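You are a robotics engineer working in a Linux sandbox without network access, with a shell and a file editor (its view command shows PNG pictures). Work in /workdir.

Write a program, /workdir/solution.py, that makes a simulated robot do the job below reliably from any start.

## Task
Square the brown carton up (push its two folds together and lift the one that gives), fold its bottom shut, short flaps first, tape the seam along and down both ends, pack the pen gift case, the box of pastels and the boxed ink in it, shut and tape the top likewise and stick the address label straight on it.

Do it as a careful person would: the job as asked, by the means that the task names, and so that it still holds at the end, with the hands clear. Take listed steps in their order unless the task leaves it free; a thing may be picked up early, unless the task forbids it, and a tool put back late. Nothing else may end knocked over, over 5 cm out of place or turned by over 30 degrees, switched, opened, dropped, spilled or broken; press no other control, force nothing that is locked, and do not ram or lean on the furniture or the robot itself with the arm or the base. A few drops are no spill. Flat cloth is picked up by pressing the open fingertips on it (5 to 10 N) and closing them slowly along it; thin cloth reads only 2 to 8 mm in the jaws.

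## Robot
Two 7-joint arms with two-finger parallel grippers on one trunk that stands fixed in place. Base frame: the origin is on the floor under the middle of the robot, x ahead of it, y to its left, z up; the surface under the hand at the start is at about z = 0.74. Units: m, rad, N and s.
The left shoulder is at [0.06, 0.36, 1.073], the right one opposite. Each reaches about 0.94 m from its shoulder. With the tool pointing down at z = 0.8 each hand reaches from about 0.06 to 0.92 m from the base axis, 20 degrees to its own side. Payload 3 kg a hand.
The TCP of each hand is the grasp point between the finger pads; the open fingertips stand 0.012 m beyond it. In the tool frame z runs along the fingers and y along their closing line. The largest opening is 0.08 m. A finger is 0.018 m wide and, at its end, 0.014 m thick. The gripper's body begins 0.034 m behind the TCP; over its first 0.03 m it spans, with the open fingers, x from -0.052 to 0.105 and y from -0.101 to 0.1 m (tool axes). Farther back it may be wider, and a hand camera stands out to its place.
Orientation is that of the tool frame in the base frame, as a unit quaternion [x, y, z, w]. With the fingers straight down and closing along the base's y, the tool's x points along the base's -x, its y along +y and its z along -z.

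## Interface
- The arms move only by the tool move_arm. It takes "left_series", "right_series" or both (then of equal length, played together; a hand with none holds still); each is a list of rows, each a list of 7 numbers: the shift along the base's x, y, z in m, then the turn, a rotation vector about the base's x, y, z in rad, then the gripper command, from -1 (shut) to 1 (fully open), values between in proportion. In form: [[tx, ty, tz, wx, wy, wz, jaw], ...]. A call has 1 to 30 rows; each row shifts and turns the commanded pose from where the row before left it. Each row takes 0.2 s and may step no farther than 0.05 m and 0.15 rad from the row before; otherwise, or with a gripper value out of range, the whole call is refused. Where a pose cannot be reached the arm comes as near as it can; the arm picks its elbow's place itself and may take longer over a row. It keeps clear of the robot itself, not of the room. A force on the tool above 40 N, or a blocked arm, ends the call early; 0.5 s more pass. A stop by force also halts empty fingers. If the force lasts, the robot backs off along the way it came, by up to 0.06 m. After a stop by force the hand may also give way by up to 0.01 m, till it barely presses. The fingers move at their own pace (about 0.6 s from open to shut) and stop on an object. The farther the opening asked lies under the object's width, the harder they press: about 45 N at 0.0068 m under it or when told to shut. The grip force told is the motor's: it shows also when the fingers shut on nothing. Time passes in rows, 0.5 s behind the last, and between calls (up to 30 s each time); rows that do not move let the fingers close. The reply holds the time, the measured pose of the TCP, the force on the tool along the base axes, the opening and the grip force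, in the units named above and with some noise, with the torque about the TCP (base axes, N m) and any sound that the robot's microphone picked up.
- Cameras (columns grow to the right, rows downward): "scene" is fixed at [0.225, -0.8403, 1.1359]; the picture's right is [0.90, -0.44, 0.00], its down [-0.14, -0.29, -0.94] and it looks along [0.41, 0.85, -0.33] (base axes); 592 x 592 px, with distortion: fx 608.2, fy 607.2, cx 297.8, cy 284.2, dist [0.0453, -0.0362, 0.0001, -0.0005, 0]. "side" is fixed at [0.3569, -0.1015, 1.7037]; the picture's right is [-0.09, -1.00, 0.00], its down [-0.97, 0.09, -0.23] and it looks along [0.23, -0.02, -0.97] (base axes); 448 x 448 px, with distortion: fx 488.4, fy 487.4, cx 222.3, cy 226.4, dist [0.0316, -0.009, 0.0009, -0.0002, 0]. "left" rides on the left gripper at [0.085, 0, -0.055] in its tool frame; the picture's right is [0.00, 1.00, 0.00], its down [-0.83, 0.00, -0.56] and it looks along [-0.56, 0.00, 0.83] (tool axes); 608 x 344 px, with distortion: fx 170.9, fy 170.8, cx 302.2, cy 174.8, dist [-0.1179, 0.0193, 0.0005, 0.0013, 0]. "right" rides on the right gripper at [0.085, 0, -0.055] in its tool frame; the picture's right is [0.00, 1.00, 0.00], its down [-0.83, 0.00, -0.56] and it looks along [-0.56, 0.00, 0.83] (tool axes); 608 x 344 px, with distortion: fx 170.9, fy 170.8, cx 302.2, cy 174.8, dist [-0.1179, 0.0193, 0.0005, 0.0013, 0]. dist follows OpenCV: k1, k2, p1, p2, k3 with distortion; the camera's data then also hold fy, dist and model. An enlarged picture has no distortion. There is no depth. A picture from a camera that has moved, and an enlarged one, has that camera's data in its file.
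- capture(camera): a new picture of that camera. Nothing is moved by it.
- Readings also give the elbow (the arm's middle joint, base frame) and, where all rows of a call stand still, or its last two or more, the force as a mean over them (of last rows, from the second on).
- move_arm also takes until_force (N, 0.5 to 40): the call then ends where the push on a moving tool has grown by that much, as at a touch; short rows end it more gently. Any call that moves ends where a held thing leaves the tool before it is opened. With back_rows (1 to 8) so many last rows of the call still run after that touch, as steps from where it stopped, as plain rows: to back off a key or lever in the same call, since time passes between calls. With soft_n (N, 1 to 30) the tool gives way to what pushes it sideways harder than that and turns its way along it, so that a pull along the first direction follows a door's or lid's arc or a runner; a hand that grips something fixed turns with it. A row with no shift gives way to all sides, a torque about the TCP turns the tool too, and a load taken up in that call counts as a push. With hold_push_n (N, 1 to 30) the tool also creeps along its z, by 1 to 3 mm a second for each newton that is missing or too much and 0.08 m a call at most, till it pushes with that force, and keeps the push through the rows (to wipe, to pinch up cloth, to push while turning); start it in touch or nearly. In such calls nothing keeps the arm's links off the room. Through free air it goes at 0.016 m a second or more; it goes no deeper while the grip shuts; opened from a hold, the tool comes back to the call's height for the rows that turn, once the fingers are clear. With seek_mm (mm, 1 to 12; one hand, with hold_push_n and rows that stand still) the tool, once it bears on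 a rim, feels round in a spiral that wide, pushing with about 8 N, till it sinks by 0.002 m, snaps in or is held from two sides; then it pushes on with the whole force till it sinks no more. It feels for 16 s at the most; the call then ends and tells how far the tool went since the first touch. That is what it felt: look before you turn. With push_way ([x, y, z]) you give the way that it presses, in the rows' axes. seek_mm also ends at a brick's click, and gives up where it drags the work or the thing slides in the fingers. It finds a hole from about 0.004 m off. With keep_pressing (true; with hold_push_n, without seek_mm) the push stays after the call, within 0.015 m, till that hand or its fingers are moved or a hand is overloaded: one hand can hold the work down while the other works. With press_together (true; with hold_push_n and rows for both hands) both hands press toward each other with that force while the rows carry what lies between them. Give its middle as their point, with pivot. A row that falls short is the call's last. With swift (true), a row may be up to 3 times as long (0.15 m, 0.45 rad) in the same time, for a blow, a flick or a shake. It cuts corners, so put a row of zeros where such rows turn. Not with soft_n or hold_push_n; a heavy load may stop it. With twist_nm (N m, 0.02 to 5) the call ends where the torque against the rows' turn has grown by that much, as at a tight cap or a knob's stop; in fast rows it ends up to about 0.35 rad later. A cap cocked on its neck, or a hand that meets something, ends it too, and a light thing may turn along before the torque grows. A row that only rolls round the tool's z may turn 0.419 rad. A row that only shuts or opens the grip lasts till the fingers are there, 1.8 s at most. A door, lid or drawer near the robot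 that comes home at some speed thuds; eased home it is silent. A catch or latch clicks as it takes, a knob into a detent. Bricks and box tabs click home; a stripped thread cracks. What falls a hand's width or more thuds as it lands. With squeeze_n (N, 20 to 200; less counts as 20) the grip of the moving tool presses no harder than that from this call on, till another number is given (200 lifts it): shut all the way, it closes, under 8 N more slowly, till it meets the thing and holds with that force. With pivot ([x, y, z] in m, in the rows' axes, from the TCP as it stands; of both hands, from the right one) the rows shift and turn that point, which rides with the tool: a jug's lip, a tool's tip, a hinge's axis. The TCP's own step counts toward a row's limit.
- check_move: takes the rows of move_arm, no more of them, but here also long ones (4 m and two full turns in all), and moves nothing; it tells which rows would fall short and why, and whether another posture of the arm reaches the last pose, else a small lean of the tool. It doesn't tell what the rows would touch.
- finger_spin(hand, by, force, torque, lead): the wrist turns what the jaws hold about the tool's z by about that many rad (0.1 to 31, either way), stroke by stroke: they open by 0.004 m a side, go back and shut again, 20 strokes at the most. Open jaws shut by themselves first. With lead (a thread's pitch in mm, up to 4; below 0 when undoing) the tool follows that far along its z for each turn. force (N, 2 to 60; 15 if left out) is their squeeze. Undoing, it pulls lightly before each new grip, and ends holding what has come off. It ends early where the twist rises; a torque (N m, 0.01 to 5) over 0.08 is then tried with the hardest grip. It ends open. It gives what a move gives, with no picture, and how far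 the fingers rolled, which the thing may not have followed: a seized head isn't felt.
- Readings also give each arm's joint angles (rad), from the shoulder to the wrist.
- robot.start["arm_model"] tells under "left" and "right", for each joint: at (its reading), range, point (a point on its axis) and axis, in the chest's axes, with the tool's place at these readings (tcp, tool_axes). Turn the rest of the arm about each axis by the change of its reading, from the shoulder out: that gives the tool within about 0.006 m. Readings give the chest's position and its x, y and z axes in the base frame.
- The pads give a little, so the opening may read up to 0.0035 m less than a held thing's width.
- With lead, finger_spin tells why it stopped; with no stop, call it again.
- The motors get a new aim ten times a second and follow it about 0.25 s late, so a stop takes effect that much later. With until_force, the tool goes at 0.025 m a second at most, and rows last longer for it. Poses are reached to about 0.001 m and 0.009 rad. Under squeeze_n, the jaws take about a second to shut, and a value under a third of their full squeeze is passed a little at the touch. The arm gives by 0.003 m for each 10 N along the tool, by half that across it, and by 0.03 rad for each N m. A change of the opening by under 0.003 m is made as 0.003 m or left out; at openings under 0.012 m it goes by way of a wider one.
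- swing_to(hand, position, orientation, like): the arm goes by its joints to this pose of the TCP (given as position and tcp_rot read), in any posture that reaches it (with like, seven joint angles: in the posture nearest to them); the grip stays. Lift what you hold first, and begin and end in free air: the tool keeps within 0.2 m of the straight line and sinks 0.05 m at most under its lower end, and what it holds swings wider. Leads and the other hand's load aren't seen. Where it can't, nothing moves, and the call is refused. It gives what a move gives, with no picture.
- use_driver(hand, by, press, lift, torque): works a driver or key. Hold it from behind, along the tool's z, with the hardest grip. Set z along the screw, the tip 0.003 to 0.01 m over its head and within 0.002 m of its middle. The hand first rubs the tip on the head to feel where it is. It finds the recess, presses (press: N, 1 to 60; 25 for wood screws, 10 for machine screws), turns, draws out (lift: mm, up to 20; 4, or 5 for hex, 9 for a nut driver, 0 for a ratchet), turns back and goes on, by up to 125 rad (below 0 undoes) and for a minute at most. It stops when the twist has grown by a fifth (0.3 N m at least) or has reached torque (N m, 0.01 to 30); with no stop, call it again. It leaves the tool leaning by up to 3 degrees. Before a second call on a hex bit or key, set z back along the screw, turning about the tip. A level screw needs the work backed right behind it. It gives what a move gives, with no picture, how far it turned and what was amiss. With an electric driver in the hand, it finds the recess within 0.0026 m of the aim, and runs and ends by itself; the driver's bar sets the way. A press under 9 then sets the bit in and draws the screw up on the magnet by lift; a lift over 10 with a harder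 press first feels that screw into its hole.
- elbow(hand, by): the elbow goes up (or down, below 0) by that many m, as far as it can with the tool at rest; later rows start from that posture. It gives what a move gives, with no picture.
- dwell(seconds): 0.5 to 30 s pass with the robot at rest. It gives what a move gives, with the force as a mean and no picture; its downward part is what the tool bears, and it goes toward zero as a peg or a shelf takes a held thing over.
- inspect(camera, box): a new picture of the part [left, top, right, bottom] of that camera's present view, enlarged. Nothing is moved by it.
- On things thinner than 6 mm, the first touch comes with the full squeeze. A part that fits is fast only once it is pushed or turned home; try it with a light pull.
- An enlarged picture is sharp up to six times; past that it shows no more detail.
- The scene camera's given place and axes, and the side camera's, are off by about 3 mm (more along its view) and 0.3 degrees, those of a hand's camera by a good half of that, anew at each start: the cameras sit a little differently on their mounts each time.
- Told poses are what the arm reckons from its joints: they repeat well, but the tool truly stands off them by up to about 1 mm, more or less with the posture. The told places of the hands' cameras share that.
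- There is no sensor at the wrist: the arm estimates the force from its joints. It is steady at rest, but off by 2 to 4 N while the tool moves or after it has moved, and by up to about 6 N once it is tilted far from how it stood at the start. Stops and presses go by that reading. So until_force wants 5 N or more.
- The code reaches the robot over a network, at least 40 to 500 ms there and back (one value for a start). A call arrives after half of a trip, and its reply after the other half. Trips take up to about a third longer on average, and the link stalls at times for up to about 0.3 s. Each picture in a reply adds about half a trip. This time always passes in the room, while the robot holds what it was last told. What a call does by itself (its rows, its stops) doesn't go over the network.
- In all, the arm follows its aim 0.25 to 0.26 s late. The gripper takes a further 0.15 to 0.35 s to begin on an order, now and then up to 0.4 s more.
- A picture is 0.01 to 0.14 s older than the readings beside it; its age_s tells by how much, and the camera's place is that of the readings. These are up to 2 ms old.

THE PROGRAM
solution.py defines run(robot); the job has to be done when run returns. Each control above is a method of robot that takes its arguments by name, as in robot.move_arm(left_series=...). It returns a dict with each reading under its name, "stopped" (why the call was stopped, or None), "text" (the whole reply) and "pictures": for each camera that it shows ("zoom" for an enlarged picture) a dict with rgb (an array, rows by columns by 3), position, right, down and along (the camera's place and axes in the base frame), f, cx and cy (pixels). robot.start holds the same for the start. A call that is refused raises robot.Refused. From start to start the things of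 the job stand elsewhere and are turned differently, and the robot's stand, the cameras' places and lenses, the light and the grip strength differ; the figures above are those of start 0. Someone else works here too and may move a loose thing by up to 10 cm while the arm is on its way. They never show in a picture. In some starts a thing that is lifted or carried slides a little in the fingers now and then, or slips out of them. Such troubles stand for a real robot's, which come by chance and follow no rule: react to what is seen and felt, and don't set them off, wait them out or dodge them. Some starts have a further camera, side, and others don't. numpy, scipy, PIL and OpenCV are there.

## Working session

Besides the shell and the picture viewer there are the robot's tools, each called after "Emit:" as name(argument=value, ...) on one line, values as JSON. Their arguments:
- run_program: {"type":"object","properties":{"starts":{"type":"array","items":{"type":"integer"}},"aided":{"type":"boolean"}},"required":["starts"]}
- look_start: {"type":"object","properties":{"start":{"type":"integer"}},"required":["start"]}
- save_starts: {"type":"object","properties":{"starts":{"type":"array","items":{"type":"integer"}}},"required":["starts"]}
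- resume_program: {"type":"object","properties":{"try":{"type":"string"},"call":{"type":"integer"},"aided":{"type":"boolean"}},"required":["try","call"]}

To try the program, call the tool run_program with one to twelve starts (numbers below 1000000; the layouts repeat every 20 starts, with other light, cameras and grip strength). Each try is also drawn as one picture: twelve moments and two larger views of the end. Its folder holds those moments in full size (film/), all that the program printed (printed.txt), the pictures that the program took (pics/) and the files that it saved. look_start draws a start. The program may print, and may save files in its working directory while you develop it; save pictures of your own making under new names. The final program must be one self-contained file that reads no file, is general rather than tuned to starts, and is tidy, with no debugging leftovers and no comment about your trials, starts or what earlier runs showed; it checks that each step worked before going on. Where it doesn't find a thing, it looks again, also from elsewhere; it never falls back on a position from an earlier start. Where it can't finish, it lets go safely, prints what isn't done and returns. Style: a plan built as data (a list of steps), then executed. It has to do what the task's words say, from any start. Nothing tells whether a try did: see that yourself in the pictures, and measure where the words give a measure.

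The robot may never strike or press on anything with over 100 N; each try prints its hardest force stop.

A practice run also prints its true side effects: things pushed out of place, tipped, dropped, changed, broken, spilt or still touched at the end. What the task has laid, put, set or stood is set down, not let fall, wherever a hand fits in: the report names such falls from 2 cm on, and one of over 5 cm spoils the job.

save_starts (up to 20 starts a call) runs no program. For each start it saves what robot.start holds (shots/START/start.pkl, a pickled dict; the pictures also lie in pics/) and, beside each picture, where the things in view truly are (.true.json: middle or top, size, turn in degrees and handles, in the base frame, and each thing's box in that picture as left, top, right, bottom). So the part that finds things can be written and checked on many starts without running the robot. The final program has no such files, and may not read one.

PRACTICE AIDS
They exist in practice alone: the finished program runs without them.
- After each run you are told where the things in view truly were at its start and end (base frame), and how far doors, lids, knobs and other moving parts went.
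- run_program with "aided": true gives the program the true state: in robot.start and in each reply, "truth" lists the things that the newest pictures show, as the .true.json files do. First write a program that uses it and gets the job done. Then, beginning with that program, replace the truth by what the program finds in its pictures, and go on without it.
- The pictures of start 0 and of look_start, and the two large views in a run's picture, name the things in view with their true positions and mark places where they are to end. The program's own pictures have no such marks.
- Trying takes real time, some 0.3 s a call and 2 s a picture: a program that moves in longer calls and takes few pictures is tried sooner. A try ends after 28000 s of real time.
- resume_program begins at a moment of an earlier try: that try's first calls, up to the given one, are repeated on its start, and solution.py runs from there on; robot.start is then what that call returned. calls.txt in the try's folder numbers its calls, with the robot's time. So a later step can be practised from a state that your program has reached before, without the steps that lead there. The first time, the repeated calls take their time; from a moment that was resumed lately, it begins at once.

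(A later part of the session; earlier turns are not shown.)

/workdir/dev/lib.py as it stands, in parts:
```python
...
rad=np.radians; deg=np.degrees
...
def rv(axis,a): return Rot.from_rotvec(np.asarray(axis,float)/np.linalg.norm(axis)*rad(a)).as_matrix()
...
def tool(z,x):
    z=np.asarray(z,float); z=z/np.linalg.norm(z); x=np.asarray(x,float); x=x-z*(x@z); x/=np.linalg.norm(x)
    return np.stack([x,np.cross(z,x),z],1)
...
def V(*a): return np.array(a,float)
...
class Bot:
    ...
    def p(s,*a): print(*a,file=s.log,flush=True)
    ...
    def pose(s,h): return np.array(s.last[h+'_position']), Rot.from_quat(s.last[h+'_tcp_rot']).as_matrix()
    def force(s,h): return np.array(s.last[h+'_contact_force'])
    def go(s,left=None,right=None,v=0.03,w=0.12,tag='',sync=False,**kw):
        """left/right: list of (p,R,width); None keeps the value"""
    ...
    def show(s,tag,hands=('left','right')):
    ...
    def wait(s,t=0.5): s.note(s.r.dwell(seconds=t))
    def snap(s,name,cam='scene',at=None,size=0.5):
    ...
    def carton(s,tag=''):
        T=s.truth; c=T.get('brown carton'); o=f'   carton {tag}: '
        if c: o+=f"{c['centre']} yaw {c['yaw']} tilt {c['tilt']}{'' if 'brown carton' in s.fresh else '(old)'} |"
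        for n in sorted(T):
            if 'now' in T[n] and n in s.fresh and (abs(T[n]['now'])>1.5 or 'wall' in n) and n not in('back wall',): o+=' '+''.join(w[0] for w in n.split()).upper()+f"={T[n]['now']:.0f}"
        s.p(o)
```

```bash
cd /workdir; dev/see 2 1
```

```text
/workdir/runs/008_start13
[4]  | L [ 0.475 -0.203  0.876] e[ 1.   0.5 -0.1] 0.1d F[-2.2  1.4  0.5] o49.9/0 | R [ 0.636 -0.549  0.876] e[ 0.7  0.3 -0.8] 0.3d F[ 0.  -0.7  0.6] o49.9/0
[6] down | L [ 0.474 -0.204  0.76 ] e[ 0.6 -0.   0.2] 0.1d F[-2.5  0.1  1.2] o49.9/0 | R [ 0.635 -0.55   0.76 ] e[-0.   0.  -1.1] 0.2d F[ 1.3 -0.8  0.6] o49.9/0
[8] touch | L [ 0.474 -0.203  0.752] e[0. 0. 0.] 0.0d F[-3.2  1.1  1.3] o49.9/0 STOP row 6 (left hand): F changed by as much as was a
[9] in | L [ 0.478 -0.21   0.753] e[-1.   2.   0.2] 0.4d F[-6.3  9.5  4. ] o49.9/0 | R [ 0.632 -0.544  0.758] e[ 0.9 -3.8  1.1] 0.3d F[ 4.2 -7.2  2.4] o50.2/0
[10] up | R [ 0.631 -0.544  0.765] e[ 0.7 -3.7  0. ] 0.3d F[ 4.5 -8.  -1.1] o50.2/0
   carton : [0.523, -0.315, 0.744] yaw -65.0 tilt 1 | LW=2 RW=2
[11] in | L [ 0.478 -0.21   0.753] e[-1.4  2.7  0.1] 0.6d F[-6.8 10.2  4.6] o49.9/0 | R [ 0.631 -0.544  0.764] e[ 0.5 -4.5 -0.1] 0.4d F[  6.2 -10.5  -1.1] o50.2/0
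   carton : [0.522, -0.315, 0.744] yaw -65.0 tilt 1 | LW=2 RW=2
[12] in | L [ 0.478 -0.211  0.753] e[-1.5  3.1  0.1] 0.8d F[-8.6 13.6  5.3] o49.9/0 | R [ 0.631 -0.544  0.766] e[ 1.  -5.5  0.9] 0.4d F[  6.8 -11.3  -0.7] o50.2/1
   carton : [0.522, -0.316, 0.744] yaw -65.0 tilt 1 | LW=2 RW=2
[12] in | L [ 0.478 -0.211  0.753] e[-1.6  3.7  0.1] 0.8d F[-9.2 14.4  5.9] o49.9/0 | R [ 0.631 -0.544  0.766] e[ 1.5 -6.2  1.1] 0.4d F[  7.2 -12.3  -0.7] o50.2/0
   carton : [0.523, -0.316, 0.744] yaw -65.0 tilt 1 | LW=2 RW=2
[13] in | L [ 0.478 -0.211  0.753] e[-1.8  4.2  0.1] 1.0d F[-11.3  18.4   8. ] o49.9/0 | R [ 0.631 -0.545  0.766] e[ 1.7 -7.3  1.6] 0.6d F[  8.6 -15.5  -0.2] o50.2/0
   carton : [0.523, -0.316, 0.744] yaw -65.0 tilt 1 | LW=2 RW=2
[14] in | L [ 0.478 -0.211  0.753] e[-2.   4.9  0.1] 1.0d F[-11.5  18.7   7.8] o49.9/0 | R [ 0.631 -0.545  0.766] e[ 2.1 -8.   1.5] 0.6d F[  8.6 -15.4  -0.2] o50.2/0
   carton : [0.523, -0.316, 0.744] yaw -65.0 tilt 1 | LW=2 RW=2
[15] in | L [ 0.478 -0.211  0.753] e[-2.5  5.5  0.1] 1.0d F[-11.6  20.9   8.6] o49.9/0 | R [ 0.631 -0.545  0.766] e[ 2.1 -8.9  1.5] 0.7d F[  9.5 -17.   -0.1] o50.2/0
   carton : [0.523, -0.316, 0.744] yaw -65.0 tilt 1 | LW=2 RW=2
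[16] in | L [ 0.478 -0.212  0.753] e[-2.4  6.   0.1] 1.2d F[-13.1  22.2   9.5] o49.9/0 | R [ 0.63  -0.545  0.766] e[ 1.9 -9.8  1.6] 0.7d F[ 10.9 -19.5   0.3] o50.2/0
   carton : [0.523, -0.316, 0.744] yaw -65.0 tilt 1 | LW=2 RW=2
[16] in | L [ 0.478 -0.212  0.752] e[-2.8  6.8  0. ] 1.4d F[-13.8  24.9   9.6] o49.9/0 | R [ 0.63  -0.545  0.767] e[  2.2 -10.6   2.3] 0.8d F[ 11.6 -21.2   0.2] o50.2/0
   carton : [0.523, -0.316, 0.744] yaw -65.0 tilt 1 | LW=2 RW=2
[17] in | L [ 0.479 -0.211  0.752] e[-2.9  7.6  0. ] 1.4d F[-15.9  25.9  10.4] o49.9/0 | R [ 0.63  -0.546  0.767] e[  2.6 -11.6   2.5] 0.7d F[ 12.  -21.9   0.5] o50.2/0
   carton : [0.523, -0.317, 0.745] yaw -65.0 tilt 1 | LW=2 RW=2
```

```bash
cd /workdir; cat > solution.py <<'E'
import sys; sys.path.insert(0,'/workdir/dev')
from lib import *
def run(robot):
    b=Bot(robot)
    for i in range(10):
        r=b.go(right=(b.cmd['right'][0]+0.003*Z,),v=0.003,tag='up'); b.carton()
        if r['stopped']  or b.truth['left wall']['now']>3: break
    b.snap('L',at=b.pose('left')[0],size=0.1)
    b.snap('R',at=b.pose('right')[0],size=0.1)
E
```

```text
(no output)
```

Emit:
resume_program(try="008_start13", call=10, aided=true)

```text
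start 13: the program ran to its end; ended at 22 s after 13 calls; force stops 0; side effects: parcel is still touched; parcel back is still touched; parcel left is still touched; picture: runs/009_start13/film.png
truly, at the start (base frame, m): brown carton middle [0.525, -0.314, 0.742], turned -65.0 degrees; pen gift case middle [0.425, -0.044, 0.753], turned -80.0 degrees; brown carton inside top [0.487, -0.331, 0.813], turned -65.0 degrees; box of pastels middle [0.574, -0.042, 0.752], turned 88.0 degrees; boxed ink middle [0.659, -0.128, 0.766], turned -26.0 degrees; address label middle [0.673, 0.021, 0.815], turned -101.0 degrees; label feeder middle [0.698, 0.016, 0.777], turned -101.0 degrees; brown carton left bottom flap middle [0.438, -0.315, 0.748], turned to 0.0 degrees (shut 90.0, open 0.0); brown carton front bottom flap middle [0.449, -0.349, 0.742], turned to 0.0 degrees (shut 90.0, open 0.0); brown carton left wall middle [0.511, -0.282, 0.748], turned to 2.0 degrees (shut 90.0, open 0.0); brown carton back bottom flap middle [0.507, -0.476, 0.751], turned to 0.0 degrees (shut 90.0, open 0.0); brown carton left top flap middle [0.583, -0.249, 0.748], turned to 0.0 degrees (shut 90.0, open 0.0); brown carton back wall middle [0.583, -0.441, 0.751], turned to 178.0 degrees (shut 90.0, open 0.0); brown carton front top flap middle [0.602, -0.279, 0.742], turned to 0.0 degrees (shut 90.0, open 0.0); brown carton right bottom flap middle [0.525, -0.506, 0.744], turned to -0.0 degrees (shut 90.0, open 0.0); brown carton right wall middle [0.598, -0.473, 0.744], turned to 2.0 degrees (shut 90.0, open 0.0)
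truly, at the end (base frame, m): brown carton middle [0.523, -0.317, 0.753], turned -65.0 degrees; pen gift case middle [0.425, -0.044, 0.753], turned -80.0 degrees; brown carton inside top [0.482, -0.327, 0.824], turned -65.0 degrees; box of pastels middle [0.574, -0.042, 0.752], turned 88.0 degrees; boxed ink middle [0.659, -0.128, 0.766], turned -26.0 degrees; address label middle [0.673, 0.021, 0.815], turned -101.0 degrees; brown carton left wall middle [0.508, -0.284, 0.756], turned to 2.1 degrees (shut 90.0, open 0.0); brown carton right wall middle [0.596, -0.475, 0.774], turned to 2.1 degrees (shut 90.0, open 0.0); brown carton left top flap middle [0.581, -0.251, 0.756], turned to 0.0 degrees (shut 90.0, open 0.0); brown carton right top flap middle [0.669, -0.441, 0.774], turned to -0.0 degrees (shut 90.0, open 0.0); brown carton back wall middle [0.581, -0.442, 0.777], turned to 178.0 degrees (shut 90.0, open 0.0); brown carton right bottom flap middle [0.524, -0.508, 0.774], turned to -0.0 degrees (shut 90.0, open 0.0); brown carton left bottom flap middle [0.436, -0.318, 0.756], turned to 0.0 degrees (shut 90.0, open 0.0); blue tape gun middle [0.554, -0.657, 0.769], turned 7.0 degrees; brown carton front top flap middle [0.599, -0.281, 0.753], turned to -0.0 degrees (shut 90.0, open 0.0); brown carton back top flap middle [0.657, -0.407, 0.777], turned to 0.0 degrees (shut 90.0, open 0.0)
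truly, parts that move: brown carton left bottom flap turns from 90 (shut) to 0 (open) degrees: 0 at the start, 0 to 0 on the way, 0 at the end; brown carton front bottom flap turns from 90 (shut) to 0 (open) degrees: 0 at the start, 0 to 0 on the way, 0 at the end; brown carton left wall turns from 90 (shut) to 0 (open) degrees: 2 at the start, 2 to 2.1 on the way, 2.1 at the end; brown carton back bottom flap turns from 90 (shut) to 0 (open) degrees: 0 at the start, 0 to 0 on the way, 0 at the end; brown carton left top flap turns from 90 (shut) to 0 (open) degrees: 0 at the start, 0 to 0 on the way, 0 at the end; brown carton back wall turns from 90 (shut) to 0 (open) degrees: 178 at the start, 178 to 178 on the way, 178 at the end; brown carton front top flap turns from 90 (shut) to 0 (open) degrees: 0 at the start, 0 to 0 on the way, -0 at the end; brown carton right bottom flap turns from 90 (shut) to 0 (open) degrees: -0 at the start, -0 to -0 on the way, -0 at the end
```

```bash
cd /workdir; dev/see 2 1
```

```text
/workdir/runs/009_start13
[15] up | R [ 0.631 -0.545  0.769] e[-0.1  0.  -0.2] 0.1d F[  9.1 -17.6   0. ] o50.2/0
   carton : [0.523, -0.316, 0.745] yaw -65.0 tilt 2 | LW=2 RW=2
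[16] up | R [ 0.63  -0.545  0.772] e[-0.3  0.   0.1] 0.0d F[  8.7 -16.4   0.3] o50.2/0
   carton : [0.523, -0.316, 0.746] yaw -65.0 tilt 2 | LW=2 RW=2
[16] up | R [ 0.631 -0.544  0.775] e[0.  0.7 0. ] 0.1d F[  8.6 -16.7   0.4] o50.2/0
   carton : [0.523, -0.316, 0.747] yaw -65.0 tilt 3 | LW=2 RW=2
[17] up | R [ 0.631 -0.544  0.778] e[ 0.3  0.7 -0.2] 0.1d F[  8.6 -16.2   0.2] o50.2/1
   carton : [0.523, -0.316, 0.748] yaw -65.0 tilt 3 | LW=2 RW=2
[18] up | R [ 0.631 -0.544  0.782] e[0.4 0.7 0.5] 0.2d F[  7.7 -15.8   0.5] o50.2/0
   carton : [0.523, -0.317, 0.749] yaw -65.0 tilt 4 | LW=2 RW=2
[19] up | R [ 0.631 -0.544  0.784] e[ 0.   0.8 -0.2] 0.2d F[  7.6 -15.9   1.2] o50.2/0
   carton : [0.523, -0.317, 0.749] yaw -65.0 tilt 4 | LW=2 RW=2
[19] up | R [ 0.631 -0.544  0.787] e[-0.1  1.1 -0.1] 0.2d F[  7.5 -15.9   1.3] o50.2/1
   carton : [0.523, -0.317, 0.75] yaw -65.0 tilt 5 | LW=2 RW=2
[20] up | R [ 0.631 -0.544  0.79 ] e[0.3 1.3 0.2] 0.2d F[  7.8 -15.6   1.3] o50.2/0
   carton : [0.523, -0.317, 0.751] yaw -65.0 tilt 5 | LW=2 RW=2
[21] up | R [ 0.631 -0.544  0.793] e[-0.1  1.4  0.2] 0.1d F[  7.6 -14.7   0.9] o50.2/0
   carton : [0.523, -0.317, 0.752] yaw -65.0 tilt 6 | LW=2 RW=2
[22] up | R [ 0.63  -0.543  0.796] e[-0.4  1.7 -0.3] 0.1d F[  8.2 -15.4   1.1] o50.2/0
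   carton : [0.523, -0.317, 0.753] yaw -65.0 tilt 6 | LW=2 RW=2
```

View /workdir/tmp/v.png

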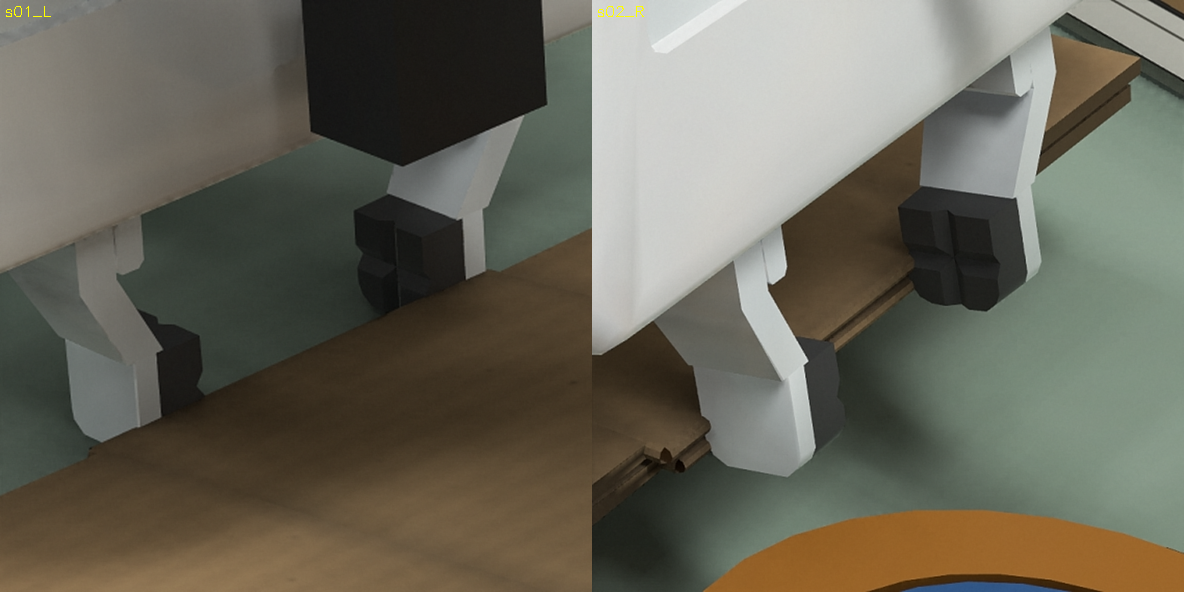

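```bash
cd /workdir; cat > solution.py <<'E'
import sys; sys.path.insert(0,'/workdir/dev')
from lib import *
def run(robot):
    b=Bot(robot)
    c=b.truth['brown carton']; C=V(*c['centre']); a=rad(c['yaw']); u=V(np.cos(a),np.sin(a),0); v=np.cross(Z,u)
    fl=C-0.105*u; fr=C+0.245*u; cr=C+0.105*u
    RL=rv(v,-9)@tool(-Z,-u); RR=rv(v,-10)@tool(-Z,u)
    tipL=fl-0.016*u; tipL[2]=0.744; tipR=fr+0.018*u; tipR[2]=0.745
    pL=tipL-0.012*RL[:,2]; pR=tipR-0.012*RR[:,2]
    b.go(left=(pL+V(0,0,.12),RL,0.05),right=(pR+V(0,0,.12),RR,0.05))
    b.go(left=(pL+0.004*Z,),right=(pR+0.004*Z,),v=0.02,tag='down')
    b.go(left=(pL-0.01*Z,),v=0.002,tag='touch',until_force=6)
    b.go(left=(b.cmd['left'][0]+0.010*u-0.001*Z,),right=(pR-0.011*u,),v=0.003,tag='in')
    for i in range(8):
        r=b.go(right=(b.cmd['right'][0]+0.004*Z,),v=0.002,tag='up'); b.carton()
        if r['stopped'] or b.truth['left wall']['now']>9: break
E
```

```text
(no output)
```

Emit:
run_program(starts=[13], aided=true)

```text
start 13: the program ran to its end; ended at 16 s after 12 calls; force stops 0; side effects: parcel is still touched; parcel back is still touched; parcel left is still touched; picture: runs/010_start13/film.png
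truly, at the start (base frame, m): brown carton middle [0.525, -0.314, 0.742], turned -65.0 degrees; pen gift case middle [0.425, -0.044, 0.753], turned -80.0 degrees; brown carton inside top [0.487, -0.331, 0.813], turned -65.0 degrees; box of pastels middle [0.574, -0.042, 0.752], turned 88.0 degrees; boxed ink middle [0.659, -0.128, 0.766], turned -26.0 degrees; address label middle [0.673, 0.021, 0.815], turned -101.0 degrees; label feeder middle [0.698, 0.016, 0.777], turned -101.0 degrees; brown carton left bottom flap middle [0.438, -0.315, 0.748], turned to 0.0 degrees (shut 90.0, open 0.0); brown carton front bottom flap middle [0.449, -0.349, 0.742], turned to 0.0 degrees (shut 90.0, open 0.0); brown carton left wall middle [0.511, -0.282, 0.748], turned to 2.0 degrees (shut 90.0, open 0.0); brown carton back bottom flap middle [0.507, -0.476, 0.751], turned to 0.0 degrees (shut 90.0, open 0.0); brown carton left top flap middle [0.583, -0.249, 0.748], turned to 0.0 degrees (shut 90.0, open 0.0); brown carton back wall middle [0.583, -0.441, 0.751], turned to 178.0 degrees (shut 90.0, open 0.0); brown carton front top flap middle [0.602, -0.279, 0.742], turned to 0.0 degrees (shut 90.0, open 0.0); brown carton right bottom flap middle [0.525, -0.506, 0.744], turned to -0.0 degrees (shut 90.0, open 0.0); brown carton right wall middle [0.598, -0.473, 0.744], turned to 2.0 degrees (shut 90.0, open 0.0)
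truly, at the end (base frame, m): brown carton middle [0.524, -0.315, 0.751], turned -65.0 degrees; pen gift case middle [0.425, -0.044, 0.753], turned -80.0 degrees; brown carton inside top [0.483, -0.327, 0.823], turned -65.0 degrees; box of pastels middle [0.574, -0.042, 0.752], turned 88.0 degrees; boxed ink middle [0.659, -0.128, 0.766], turned -26.0 degrees; address label middle [0.673, 0.021, 0.815], turned -101.0 degrees; brown carton right wall middle [0.597, -0.473, 0.769], turned to 2.0 degrees (shut 90.0, open 0.0); brown carton left wall middle [0.509, -0.283, 0.754], turned to 2.0 degrees (shut 90.0, open 0.0); brown carton right top flap middle [0.67, -0.439, 0.769], turned to -0.0 degrees (shut 90.0, open 0.0); brown carton left top flap middle [0.581, -0.249, 0.754], turned to 0.0 degrees (shut 90.0, open 0.0); brown carton right bottom flap middle [0.525, -0.506, 0.769], turned to -0.0 degrees (shut 90.0, open 0.0); brown carton back wall middle [0.582, -0.44, 0.772], turned to 178.0 degrees (shut 90.0, open 0.0); brown carton left bottom flap middle [0.436, -0.316, 0.754], turned to 0.0 degrees (shut 90.0, open 0.0); blue tape gun middle [0.554, -0.657, 0.769], turned 7.0 degrees; brown carton back top flap middle [0.658, -0.405, 0.772], turned to 0.0 degrees (shut 90.0, open 0.0); brown carton front top flap middle [0.6, -0.279, 0.751], turned to 0.0 degrees (shut 90.0, open 0.0)
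truly, parts that move: brown carton left bottom flap turns from 90 (shut) to 0 (open) degrees: 0 at the start, 0 to 0 on the way, 0 at the end; brown carton front bottom flap turns from 90 (shut) to 0 (open) degrees: 0 at the start, 0 to 0 on the way, 0 at the end; brown carton left wall turns from 90 (shut) to 0 (open) degrees: 2 at the start, 2 to 2 on the way, 2 at the end; brown carton back bottom flap turns from 90 (shut) to 0 (open) degrees: 0 at the start, 0 to 0 on the way, 0 at the end; brown carton left top flap turns from 90 (shut) to 0 (open) degrees: 0 at the start, 0 to 0 on the way, 0 at the end; brown carton back wall turns from 90 (shut) to 0 (open) degrees: 178 at the start, 178 to 178 on the way, 178 at the end; brown carton front top flap turns from 90 (shut) to 0 (open) degrees: 0 at the start, 0 to 0 on the way, 0 at the end; brown carton right bottom flap turns from 90 (shut) to 0 (open) degrees: -0 at the start, -0 to -0 on the way, -0 at the end
```

```bash
cd /workdir; dev/see 2 1
```

```text
/workdir/runs/010_start13
[4]  | L [ 0.472 -0.201  0.875] e[-0.7  1.3 -0.7] 0.3d F[-2.3  1.2  1.3] o49.9/0 | R [ 0.636 -0.551  0.876] e[ 0.2 -0.4 -0.6] 0.3d F[-0.2 -0.7  0.7] o49.9/0
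[6] down | L [ 0.473 -0.202  0.759] e[-0.2  0.4 -0.8] 0.3d F[-2.9  0.2  1. ] o49.9/0 | R [ 0.636 -0.551  0.76 ] e[ 0.3 -0.8 -0.7] 0.2d F[ 1.4 -0.7  1. ] o49.9/0
[8] touch | L [ 0.473 -0.202  0.753] e[0. 0. 0.] 0.0d F[-1.9  0.9  2.3] o49.9/0 STOP row 6 (left hand): F changed by as much as was a
[9] in | L [ 0.476 -0.209  0.754] e[-1.1  2.1  1.2] 0.4d F[-6.   8.8  6.1] o49.9/0 | R [ 0.631 -0.544  0.758] e[ 0.2 -3.9  0.8] 0.3d F[ 4.6 -8.2  0.5] o49.9/0
[10] up | R [ 0.631 -0.544  0.761] e[ 0.4 -3.5 -0.1] 0.4d F[ 4.2 -8.8 -0.9] o49.9/0
   carton : [0.523, -0.314, 0.743] yaw -65.0 tilt 0 | LW=2 RW=2
[11] up | R [ 0.631 -0.544  0.765] e[ 0.1 -3.7  0.6] 0.3d F[ 4.1 -8.2 -0.8] o49.9/0
   carton : [0.523, -0.314, 0.744] yaw -65.0 tilt 1 | LW=2 RW=2
[12] up | R [ 0.631 -0.544  0.769] e[ 0.2 -3.8 -0.1] 0.4d F[ 4.  -8.1 -0.2] o49.9/0
   carton : [0.523, -0.315, 0.745] yaw -65.0 tilt 2 | LW=2 RW=2
[13] up | R [ 0.631 -0.544  0.773] e[ 0.6 -3.2 -0.1] 0.4d F[ 3.6 -7.2  0.3] o49.9/0
   carton : [0.524, -0.314, 0.746] yaw -65.0 tilt 2 | LW=2 RW=2
[14] up | R [ 0.631 -0.544  0.777] e[ 0.1 -3.3  0.1] 0.4d F[ 3.3 -5.6  0.4] o49.9/1
   carton : [0.524, -0.315, 0.748] yaw -65.0 tilt 3 | LW=2 RW=2
[15] up | R [ 0.631 -0.544  0.781] e[ 0.6 -3.   0.4] 0.4d F[ 3.3 -4.9  0.1] o49.9/0
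   carton : [0.524, -0.315, 0.749] yaw -65.0 tilt 4 | LW=2 RW=2
[16] up | R [ 0.631 -0.544  0.784] e[ 0.2 -3.  -0.6] 0.4d F[ 3.2 -5.1  0.6] o49.9/0
   carton : [0.524, -0.315, 0.75] yaw -65.0 tilt 4 | LW=2 RW=2
[16] up | R [ 0.631 -0.543  0.788] e[-0.  -2.6 -0.3] 0.2d F[ 3.3 -4.8  0.8] o49.9/0
   carton : [0.524, -0.315, 0.751] yaw -65.0 tilt 5 | LW=2 RW=2
```

```bash
cd /workdir; cat > solution.py <<'E'
import sys; sys.path.insert(0,'/workdir/dev')
from lib import *
def run(robot):
    b=Bot(robot); show=b.show; b.show=lambda *a,**k:None
    def trial(tl,tr,zr,zl=0):
        c=b.truth['brown carton']; C=V(*c['centre']); a=rad(c['yaw']); u=V(np.cos(a),np.sin(a),0); v=np.cross(Z,u)
        fl=C-0.105*u; fr=C+0.245*u
        RL=rv(v,-tl)@tool(-Z,-u); RR=rv(v,-tr)@tool(-Z,u)
        tipL=fl-0.014*u; tipL[2]=0.744; tipR=fr+0.014*u; tipR[2]=zr
        pL=tipL-0.012*RL[:,2]; pR=tipR-0.012*RR[:,2]
        b.go(left=(pL+V(0,0,.03),RL,0.05),right=(pR+V(0,0,.03),RR,0.05))
        b.go(left=(pL+0.002*Z,),right=(pR,),v=0.02)
        b.go(left=(pL-0.01*Z,),v=0.002,until_force=6)
        b.go(left=(b.cmd['left'][0]+0.008*u+zl*Z,),right=(pR-0.008*u,),v=0.003)
        b.go(right=(b.cmd['right'][0]+0.01*Z,),v=0.002)
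        o=f'tl {tl} tr {tr} zr {zr} zl {zl}: '
        for i in range(7):
            b.snap('x','right') if False else None
            th=b.truth['left wall']['now']
            o+=f" F{b.force('right')@u:.0f}:{th}"
            if th>3 or abs(b.force('right')@u)>24: break
            r=b.go(left=(b.cmd['left'][0]+0.0012*u,),right=(b.cmd['right'][0]-0.0012*u+0.001*Z,),v=0.003)
        b.p(o); b.carton()
        b.go(right=(b.cmd['right'][0]-0.012*Z,),v=0.004)
        b.go(left=(pL,),right=(pR,),v=0.004)
        b.go(left=(pL+V(0,0,.03),),right=(pR+V(0,0,.03),)); b.carton('after')
        return b.truth['left wall']['now']
    b.go(left=(V(.47,-.2,.9),tool(-Z,Y)),right=(V(.63,-.55,.9),tool(-Z,-Y)))
    for t in [(9,-8,0.7485),(9,10,0.7435),(14,10,0.7435),(9,0,0.749),(3,-8,0.7485),(14,-8,0.7485)]:
        if trial(*t)>2.3: break
E
```

```text
(no output)
```

Emit:
run_program(starts=[13], aided=true)

```text
start 13: the program ran to its end; ended at 89 s after 82 calls; force stops 0; side effects: none; picture: runs/011_start13/film.png
truly, at the start (base frame, m): brown carton middle [0.525, -0.314, 0.742], turned -65.0 degrees; pen gift case middle [0.425, -0.044, 0.753], turned -80.0 degrees; brown carton inside top [0.487, -0.331, 0.813], turned -65.0 degrees; box of pastels middle [0.574, -0.042, 0.752], turned 88.0 degrees; boxed ink middle [0.659, -0.128, 0.766], turned -26.0 degrees; address label middle [0.673, 0.021, 0.815], turned -101.0 degrees; label feeder middle [0.698, 0.016, 0.777], turned -101.0 degrees; brown carton left bottom flap middle [0.438, -0.315, 0.748], turned to 0.0 degrees (shut 90.0, open 0.0); brown carton front bottom flap middle [0.449, -0.349, 0.742], turned to 0.0 degrees (shut 90.0, open 0.0); brown carton left wall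 middle [0.511, -0.282, 0.748], turned to 2.0 degrees (shut 90.0, open 0.0); brown carton back bottom flap middle [0.507, -0.476, 0.751], turned to 0.0 degrees (shut 90.0, open 0.0); brown carton left top flap middle [0.583, -0.249, 0.748], turned to 0.0 degrees (shut 90.0, open 0.0); brown carton back wall middle [0.583, -0.441, 0.751], turned to 178.0 degrees (shut 90.0, open 0.0); brown carton front top flap middle [0.602, -0.279, 0.742], turned to 0.0 degrees (shut 90.0, open 0.0); brown carton right bottom flap middle [0.525, -0.506, 0.744], turned to -0.0 degrees (shut 90.0, open 0.0); brown carton right wall middle [0.598, -0.473, 0.744], turned to 2.0 degrees (shut 90.0, open 0.0)
truly, at the end (base frame, m): brown carton middle [0.547, -0.357, 0.742], turned -66.0 degrees; pen gift case middle [0.425, -0.044, 0.753], turned -80.0 degrees; brown carton inside top [0.509, -0.374, 0.813], turned -66.0 degrees; box of pastels middle [0.574, -0.042, 0.752], turned 88.0 degrees; boxed ink middle [0.659, -0.128, 0.766], turned -26.0 degrees; address label middle [0.673, 0.021, 0.815], turned -101.0 degrees; brown carton right wall middle [0.618, -0.517, 0.744], turned to 2.0 degrees (shut 90.0, open 0.0); brown carton left wall middle [0.533, -0.325, 0.748], turned to 2.0 degrees (shut 90.0, open 0.0); brown carton back wall middle [0.604, -0.485, 0.751], turned to 178.0 degrees (shut 90.0, open 0.0); blue tape gun middle [0.551, -0.677, 0.769], turned 2.0 degrees; brown carton right top flap middle [0.691, -0.485, 0.744], turned to 0.1 degrees (shut 90.0, open 0.0); brown carton right bottom flap middle [0.545, -0.549, 0.744], turned to 0.0 degrees (shut 90.0, open 0.0); brown carton left bottom flap middle [0.46, -0.357, 0.748], turned to 0.1 degrees (shut 90.0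, open 0.0); brown carton left top flap middle [0.606, -0.293, 0.748], turned to 0.1 degrees (shut 90.0, open 0.0); brown carton back top flap middle [0.681, -0.451, 0.751], turned to 0.0 degrees (shut 90.0, open 0.0); brown carton back bottom flap middle [0.528, -0.519, 0.751], turned to 0.0 degrees (shut 90.0, open 0.0)
truly, parts that move: brown carton left bottom flap turns from 90 (shut) to 0 (open) degrees: 0 at the start, 0 to 0.1 on the way, 0.1 at the end; brown carton front bottom flap turns from 90 (shut) to 0 (open) degrees: 0 at the start, 0 to 0 on the way, 0 at the end; brown carton left wall turns from 90 (shut) to 0 (open) degrees: 2 at the start, 2 to 8.2 on the way, 2 at the end; brown carton back bottom flap turns from 90 (shut) to 0 (open) degrees: 0 at the start, 0 to 0 on the way, 0 at the end; brown carton left top flap turns from 90 (shut) to 0 (open) degrees: 0 at the start, 0 to 0.1 on the way, 0.1 at the end; brown carton back wall turns from 90 (shut) to 0 (open) degrees: 178 at the start, 171.9 to 178 on the way, 178 at the end; brown carton front top flap turns from 90 (shut) to 0 (open) degrees: 0 at the start, 0 to 0 on the way, 0 at the end; brown carton right bottom flap turns from 90 (shut) to 0 (open) degrees: -0 at the start, -0 to -0 on the way, 0 at the end
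```

```bash
cd /workdir; dev/see 2 1
```

```text
/workdir/runs/011_start13
tl 9 tr -8 zr 0.7485 zl 0:  F1:2.0 F1:2.0 F1:2.0 F0:2.0 F1:2.0 F1:2.0 F1:2.0
   carton : [0.529, -0.324, 0.742] yaw -65.0 tilt 0 | LW=2 RW=2
   carton after: [0.54, -0.341, 0.742] yaw -66.0 tilt 0 | LW=2 RW=2
tl 9 tr 10 zr 0.7435 zl 0:  F10:2.0 F13:2.0 F16:2.0 F17:7.8
   carton : [0.54, -0.341, 0.742] yaw -66.0 tilt 0 | LW=8 RW=8
   carton after: [0.539, -0.34, 0.742] yaw -66.0 tilt 0 | LW=2 RW=2
tl 14 tr 10 zr 0.7435 zl 0:  F9:2.0 F12:2.1 F14:2.1 F18:2.1 F19:2.1 F22:2.1 F26:2.1
   carton : [0.539, -0.34, 0.747] yaw -66.0 tilt 3 | LW=2 RW=2
   carton after: [0.538, -0.338, 0.742] yaw -66.0 tilt 0 | LW=2 RW=2
tl 9 tr 0 zr 0.749 zl 0:  F8:2.0 F11:2.0 F14:2.0 F16:8.2
   carton : [0.538, -0.339, 0.742] yaw -66.0 tilt 0 | LW=8 RW=8
   carton after: [0.538, -0.337, 0.742] yaw -66.0 tilt 0 | LW=2 RW=2
tl 3 tr -8 zr 0.7485 zl 0:  F1:2.0 F1:2.0 F1:2.0 F1:2.0 F1:2.0 F1:2.0 F0:2.0
   carton : [0.542, -0.348, 0.742] yaw -66.0 tilt 0 | LW=2 RW=2
   carton after: [0.543, -0.348, 0.742] yaw -66.0 tilt 0 | LW=2 RW=2
tl 14 tr -8 zr 0.7485 zl 0:  F0:2.0 F1:2.0 F1:2.0 F1:2.0 F1:2.0 F2:2.0 F2:2.0
   carton : [0.547, -0.357, 0.742] yaw -66.0 tilt 0 | LW=2 RW=2
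   carton after: [0.547, -0.357, 0.742] yaw -66.0 tilt 0 | LW=2 RW=2
```

```bash
cd /workdir; cat > solution.py <<'E'
import sys; sys.path.insert(0,'/workdir/dev')
from lib import *
def run(robot):
    b=Bot(robot)
    c=b.truth['brown carton']; C=V(*c['centre']); a=rad(c['yaw']); u=V(np.cos(a),np.sin(a),0); v=np.cross(Z,u)
    fl=C-0.105*u; fr=C+0.245*u
    RL=rv(v,-9)@tool(-Z,-u); RR=rv(v,-10)@tool(-Z,u)
    tipL=fl-0.014*u; tipL[2]=0.744; tipR=fr+0.014*u; tipR[2]=0.7435
    pL=tipL-0.012*RL[:,2]; pR=tipR-0.012*RR[:,2]
    b.go(left=(pL+V(0,0,.12),RL,0.05),right=(pR+V(0,0,.12),RR,0.05))
    b.go(left=(pL+0.002*Z,),right=(pR,),v=0.02)
    b.go(left=(pL-0.01*Z,),v=0.002,until_force=6)
    b.go(left=(b.cmd['left'][0]+0.012*u,),right=(pR-0.012*u,),v=0.003,tag='in')
    b.go(right=(b.cmd['right'][0]+0.02*Z,),v=0.002,tag='up'); b.carton()
    if b.truth['left wall']['now']<3: return
    b.go(left=(b.cmd['left'][0]-0.005*u,),right=(b.cmd['right'][0]+0.005*u,),v=0.003,tag='ease'); b.carton()
    th0=b.truth['left wall']['now']; p0=b.cmd['right'][0].copy()
    def arc(th): return p0+0.14*((np.cos(rad(th))-np.cos(rad(th0)))*u+(np.sin(rad(th))-np.sin(rad(th0)))*Z)
    for th in (20,30,40,50):
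        b.go(right=[(arc(th-5),),(arc(th),)],v=0.008,tag=f'arc{th}'); b.show('',['left']); b.carton()
    b.snap('arc',at=C+0.07*u+0.05*Z,size=0.5)
    b.go(right=(arc(50)+0.03*u,),v=0.005,tag='off'); b.carton()
    b.wait(3); b.carton()
    b.snap('rel',at=C+0.07*u+0.05*Z,size=0.5)
E
```

```text
(no output)
```

Emit:
run_program(starts=[13], aided=true)

```text
start 13: the program ran to its end; ended at 23 s after 14 calls; force stops 0; side effects: none; picture: runs/012_start13/film.png
truly, at the start (base frame, m): brown carton middle [0.525, -0.314, 0.742], turned -65.0 degrees; pen gift case middle [0.425, -0.044, 0.753], turned -80.0 degrees; brown carton inside top [0.487, -0.331, 0.813], turned -65.0 degrees; box of pastels middle [0.574, -0.042, 0.752], turned 88.0 degrees; boxed ink middle [0.659, -0.128, 0.766], turned -26.0 degrees; address label middle [0.673, 0.021, 0.815], turned -101.0 degrees; label feeder middle [0.698, 0.016, 0.777], turned -101.0 degrees; brown carton left bottom flap middle [0.438, -0.315, 0.748], turned to 0.0 degrees (shut 90.0, open 0.0); brown carton front bottom flap middle [0.449, -0.349, 0.742], turned to 0.0 degrees (shut 90.0, open 0.0); brown carton left wall middle [0.511, -0.282, 0.748], turned to 2.0 degrees (shut 90.0, open 0.0); brown carton back bottom flap middle [0.507, -0.476, 0.751], turned to 0.0 degrees (shut 90.0, open 0.0); brown carton left top flap middle [0.583, -0.249, 0.748], turned to 0.0 degrees (shut 90.0, open 0.0); brown carton back wall middle [0.583, -0.441, 0.751], turned to 178.0 degrees (shut 90.0, open 0.0); brown carton front top flap middle [0.602, -0.279, 0.742], turned to 0.0 degrees (shut 90.0, open 0.0); brown carton right bottom flap middle [0.525, -0.506, 0.744], turned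 to -0.0 degrees (shut 90.0, open 0.0); brown carton right wall middle [0.598, -0.473, 0.744], turned to 2.0 degrees (shut 90.0, open 0.0)
truly, at the end (base frame, m): brown carton middle [0.524, -0.317, 0.742], turned -65.0 degrees; pen gift case middle [0.425, -0.044, 0.753], turned -80.0 degrees; brown carton inside top [0.486, -0.335, 0.814], turned -65.0 degrees; box of pastels middle [0.574, -0.042, 0.752], turned 88.0 degrees; boxed ink middle [0.659, -0.128, 0.766], turned -26.0 degrees; address label middle [0.673, 0.021, 0.815], turned -101.0 degrees; brown carton left wall middle [0.508, -0.283, 0.764], turned to 15.2 degrees (shut 90.0, open 0.0); brown carton left top flap middle [0.581, -0.249, 0.764], turned to -0.0 degrees (shut 90.0, open 0.0); brown carton right wall middle [0.598, -0.474, 0.76], turned to 15.2 degrees (shut 90.0, open 0.0); brown carton left bottom flap middle [0.436, -0.317, 0.764], turned to -0.0 degrees (shut 90.0, open 0.0); brown carton back wall middle [0.582, -0.439, 0.782], turned to 164.8 degrees (shut 90.0, open 0.0); brown carton right top flap middle [0.67, -0.44, 0.76], turned to -0.0 degrees (shut 90.0, open 0.0); brown carton right bottom flap middle [0.525, -0.508, 0.76], turned to -0.0 degrees (shut 90.0, open 0.0); brown carton front top flap middle [0.6, -0.282, 0.742], turned to -0.0 degrees (shut 90.0, open 0.0); brown carton back top flap middle [0.658, -0.404, 0.782], turned to 0.0 degrees (shut 90.0, open 0.0); brown carton front bottom flap middle [0.449, -0.353, 0.742], turned to 0.0 degrees (shut 90.0, open 0.0)
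truly, parts that move: brown carton left bottom flap turns from 90 (shut) to 0 (open) degrees: 0 at the start, 0 to 0 on the way, -0 at the end; brown carton front bottom flap turns from 90 (shut) to 0 (open) degrees: 0 at the start, 0 to 0 on the way, 0 at the end; brown carton left wall turns from 90 (shut) to 0 (open) degrees: 2 at the start, 2 to 51.5 on the way, 15.2 at the end; brown carton back bottom flap turns from 90 (shut) to 0 (open) degrees: 0 at the start, 0 to 0 on the way, 0 at the end; brown carton left top flap turns from 90 (shut) to 0 (open) degrees: 0 at the start, 0 to 0 on the way, -0 at the end; brown carton back wall turns from 90 (shut) to 0 (open) degrees: 178 at the start, 128.5 to 178 on the way, 164.8 at the end; brown carton front top flap turns from 90 (shut) to 0 (open) degrees: 0 at the start, 0 to 0 on the way, -0 at the end; brown carton right bottom flap turns from 90 (shut) to 0 (open) degrees: -0 at the start, -0 to -0 on the way, -0 at the end
```

```bash
cd /workdir; dev/see 2 1
```

```text
/workdir/runs/012_start13
[4]  | L [ 0.474 -0.204  0.875] e[ 0.6  0.8 -0.5] 0.2d F[-2.1  1.1  0.8] o49.9/0 | R [ 0.633 -0.546  0.876] e[-0.2  0.7  0.6] 0.4d F[-0.2 -0.7  0.7] o49.9/0
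[6]  | L [ 0.475 -0.204  0.757] e[ 0.8  0.5 -0.6] 0.1d F[-2.7  0.4  0.8] o49.9/0 | R [ 0.634 -0.546  0.756] e[0.2 0.5 0.4] 0.4d F[ 1.4 -0.4  1.3] o49.9/0
[7]  | L [ 0.474 -0.204  0.753] e[0. 0. 0.] 0.0d F[-2.   0.7  2.2] o49.9/0 STOP row 4 (left hand): F changed by as much as was a
[8] in | L [ 0.478 -0.208  0.754] e[-1.9  6.1  0.2] 0.8d F[-11.9  20.7   7.9] o49.9/0 | R [ 0.63  -0.545  0.758] e[ 1.8 -8.6  2.4] 0.4d F[ 10.  -20.6   0.1] o49.9/0
[11] up | R [ 0.63  -0.542  0.778] e[ 1.6 -6.2  2.6] 0.3d F[  7.4 -15.1   1.2] o49.9/0
   carton : [0.524, -0.314, 0.742] yaw -65.0 tilt 0 | LW=11 RW=11
[12] ease | L [ 0.477 -0.208  0.754] e[-0.1  1.5  0.3] 0.2d F[-3.5  7.5  3.5] o49.9/0 | R [ 0.631 -0.542  0.776] e[ 0.6 -1.8  1. ] 0.3d F[ 3.6 -5.3  0.5] o49.9/0
   carton : [0.524, -0.314, 0.742] yaw -65.0 tilt 0 | LW=10 RW=10
[13] arc20 | R [ 0.628 -0.539  0.801] e[ 0.6 -4.1  2.1] 0.1d F[  4.9 -10.    1.4] o49.9/0
[13]  | L [ 0.477 -0.208  0.753] e[-0.9  2.3  0.1] 0.3d F[-6.1 10.   4.1] o49.9/0
   carton : [0.523, -0.314, 0.748] yaw -65.0 tilt 4 | LW=12 RW=12
[15] arc30 | R [ 0.623 -0.528  0.823] e[-0.4 -2.1  1.7] 0.1d F[ 3.5 -5.1  0.1] o49.9/1
[15]  | L [ 0.476 -0.208  0.754] e[-1.   2.2  0.2] 0.3d F[-6.3  8.8  3.9] o49.9/0
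   carton : [0.523, -0.314, 0.742] yaw -65.0 tilt 0 | LW=31 RW=31
[16] arc40 | R [ 0.618 -0.515  0.843] e[ 0.2 -2.2  1.9] 0.1d F[ 3.1 -6.7  2.9] o49.9/0
[16]  | L [ 0.476 -0.208  0.754] e[-1.   2.2  0.2] 0.3d F[-5.7  9.3  3.3] o49.9/0
   carton : [0.523, -0.315, 0.742] yaw -65.0 tilt 0 | LW=41 RW=41
[18] arc50 | R [ 0.611 -0.499  0.861] e[ 0.7 -1.9  2.7] 0.1d F[ 2.4 -7.2  4.7] o50.2/0
[18]  | L [ 0.476 -0.208  0.754] e[-1.   2.2  0.2] 0.4d F[-5.7  9.1  3.2] o49.9/0
   carton : [0.524, -0.315, 0.742] yaw -65.0 tilt 0 | LW=52 RW=52
[20] off | R [ 0.622 -0.523  0.858] e[-0.8  1.  -0.3] 0.4d F[1.4 0.  0.4] o49.9/0
   carton : [0.524, -0.317, 0.742] yaw -65.0 tilt 0 | LW=15 RW=15
   carton : [0.524, -0.317, 0.742] yaw -65.0 tilt 0 | LW=15 RW=15
```

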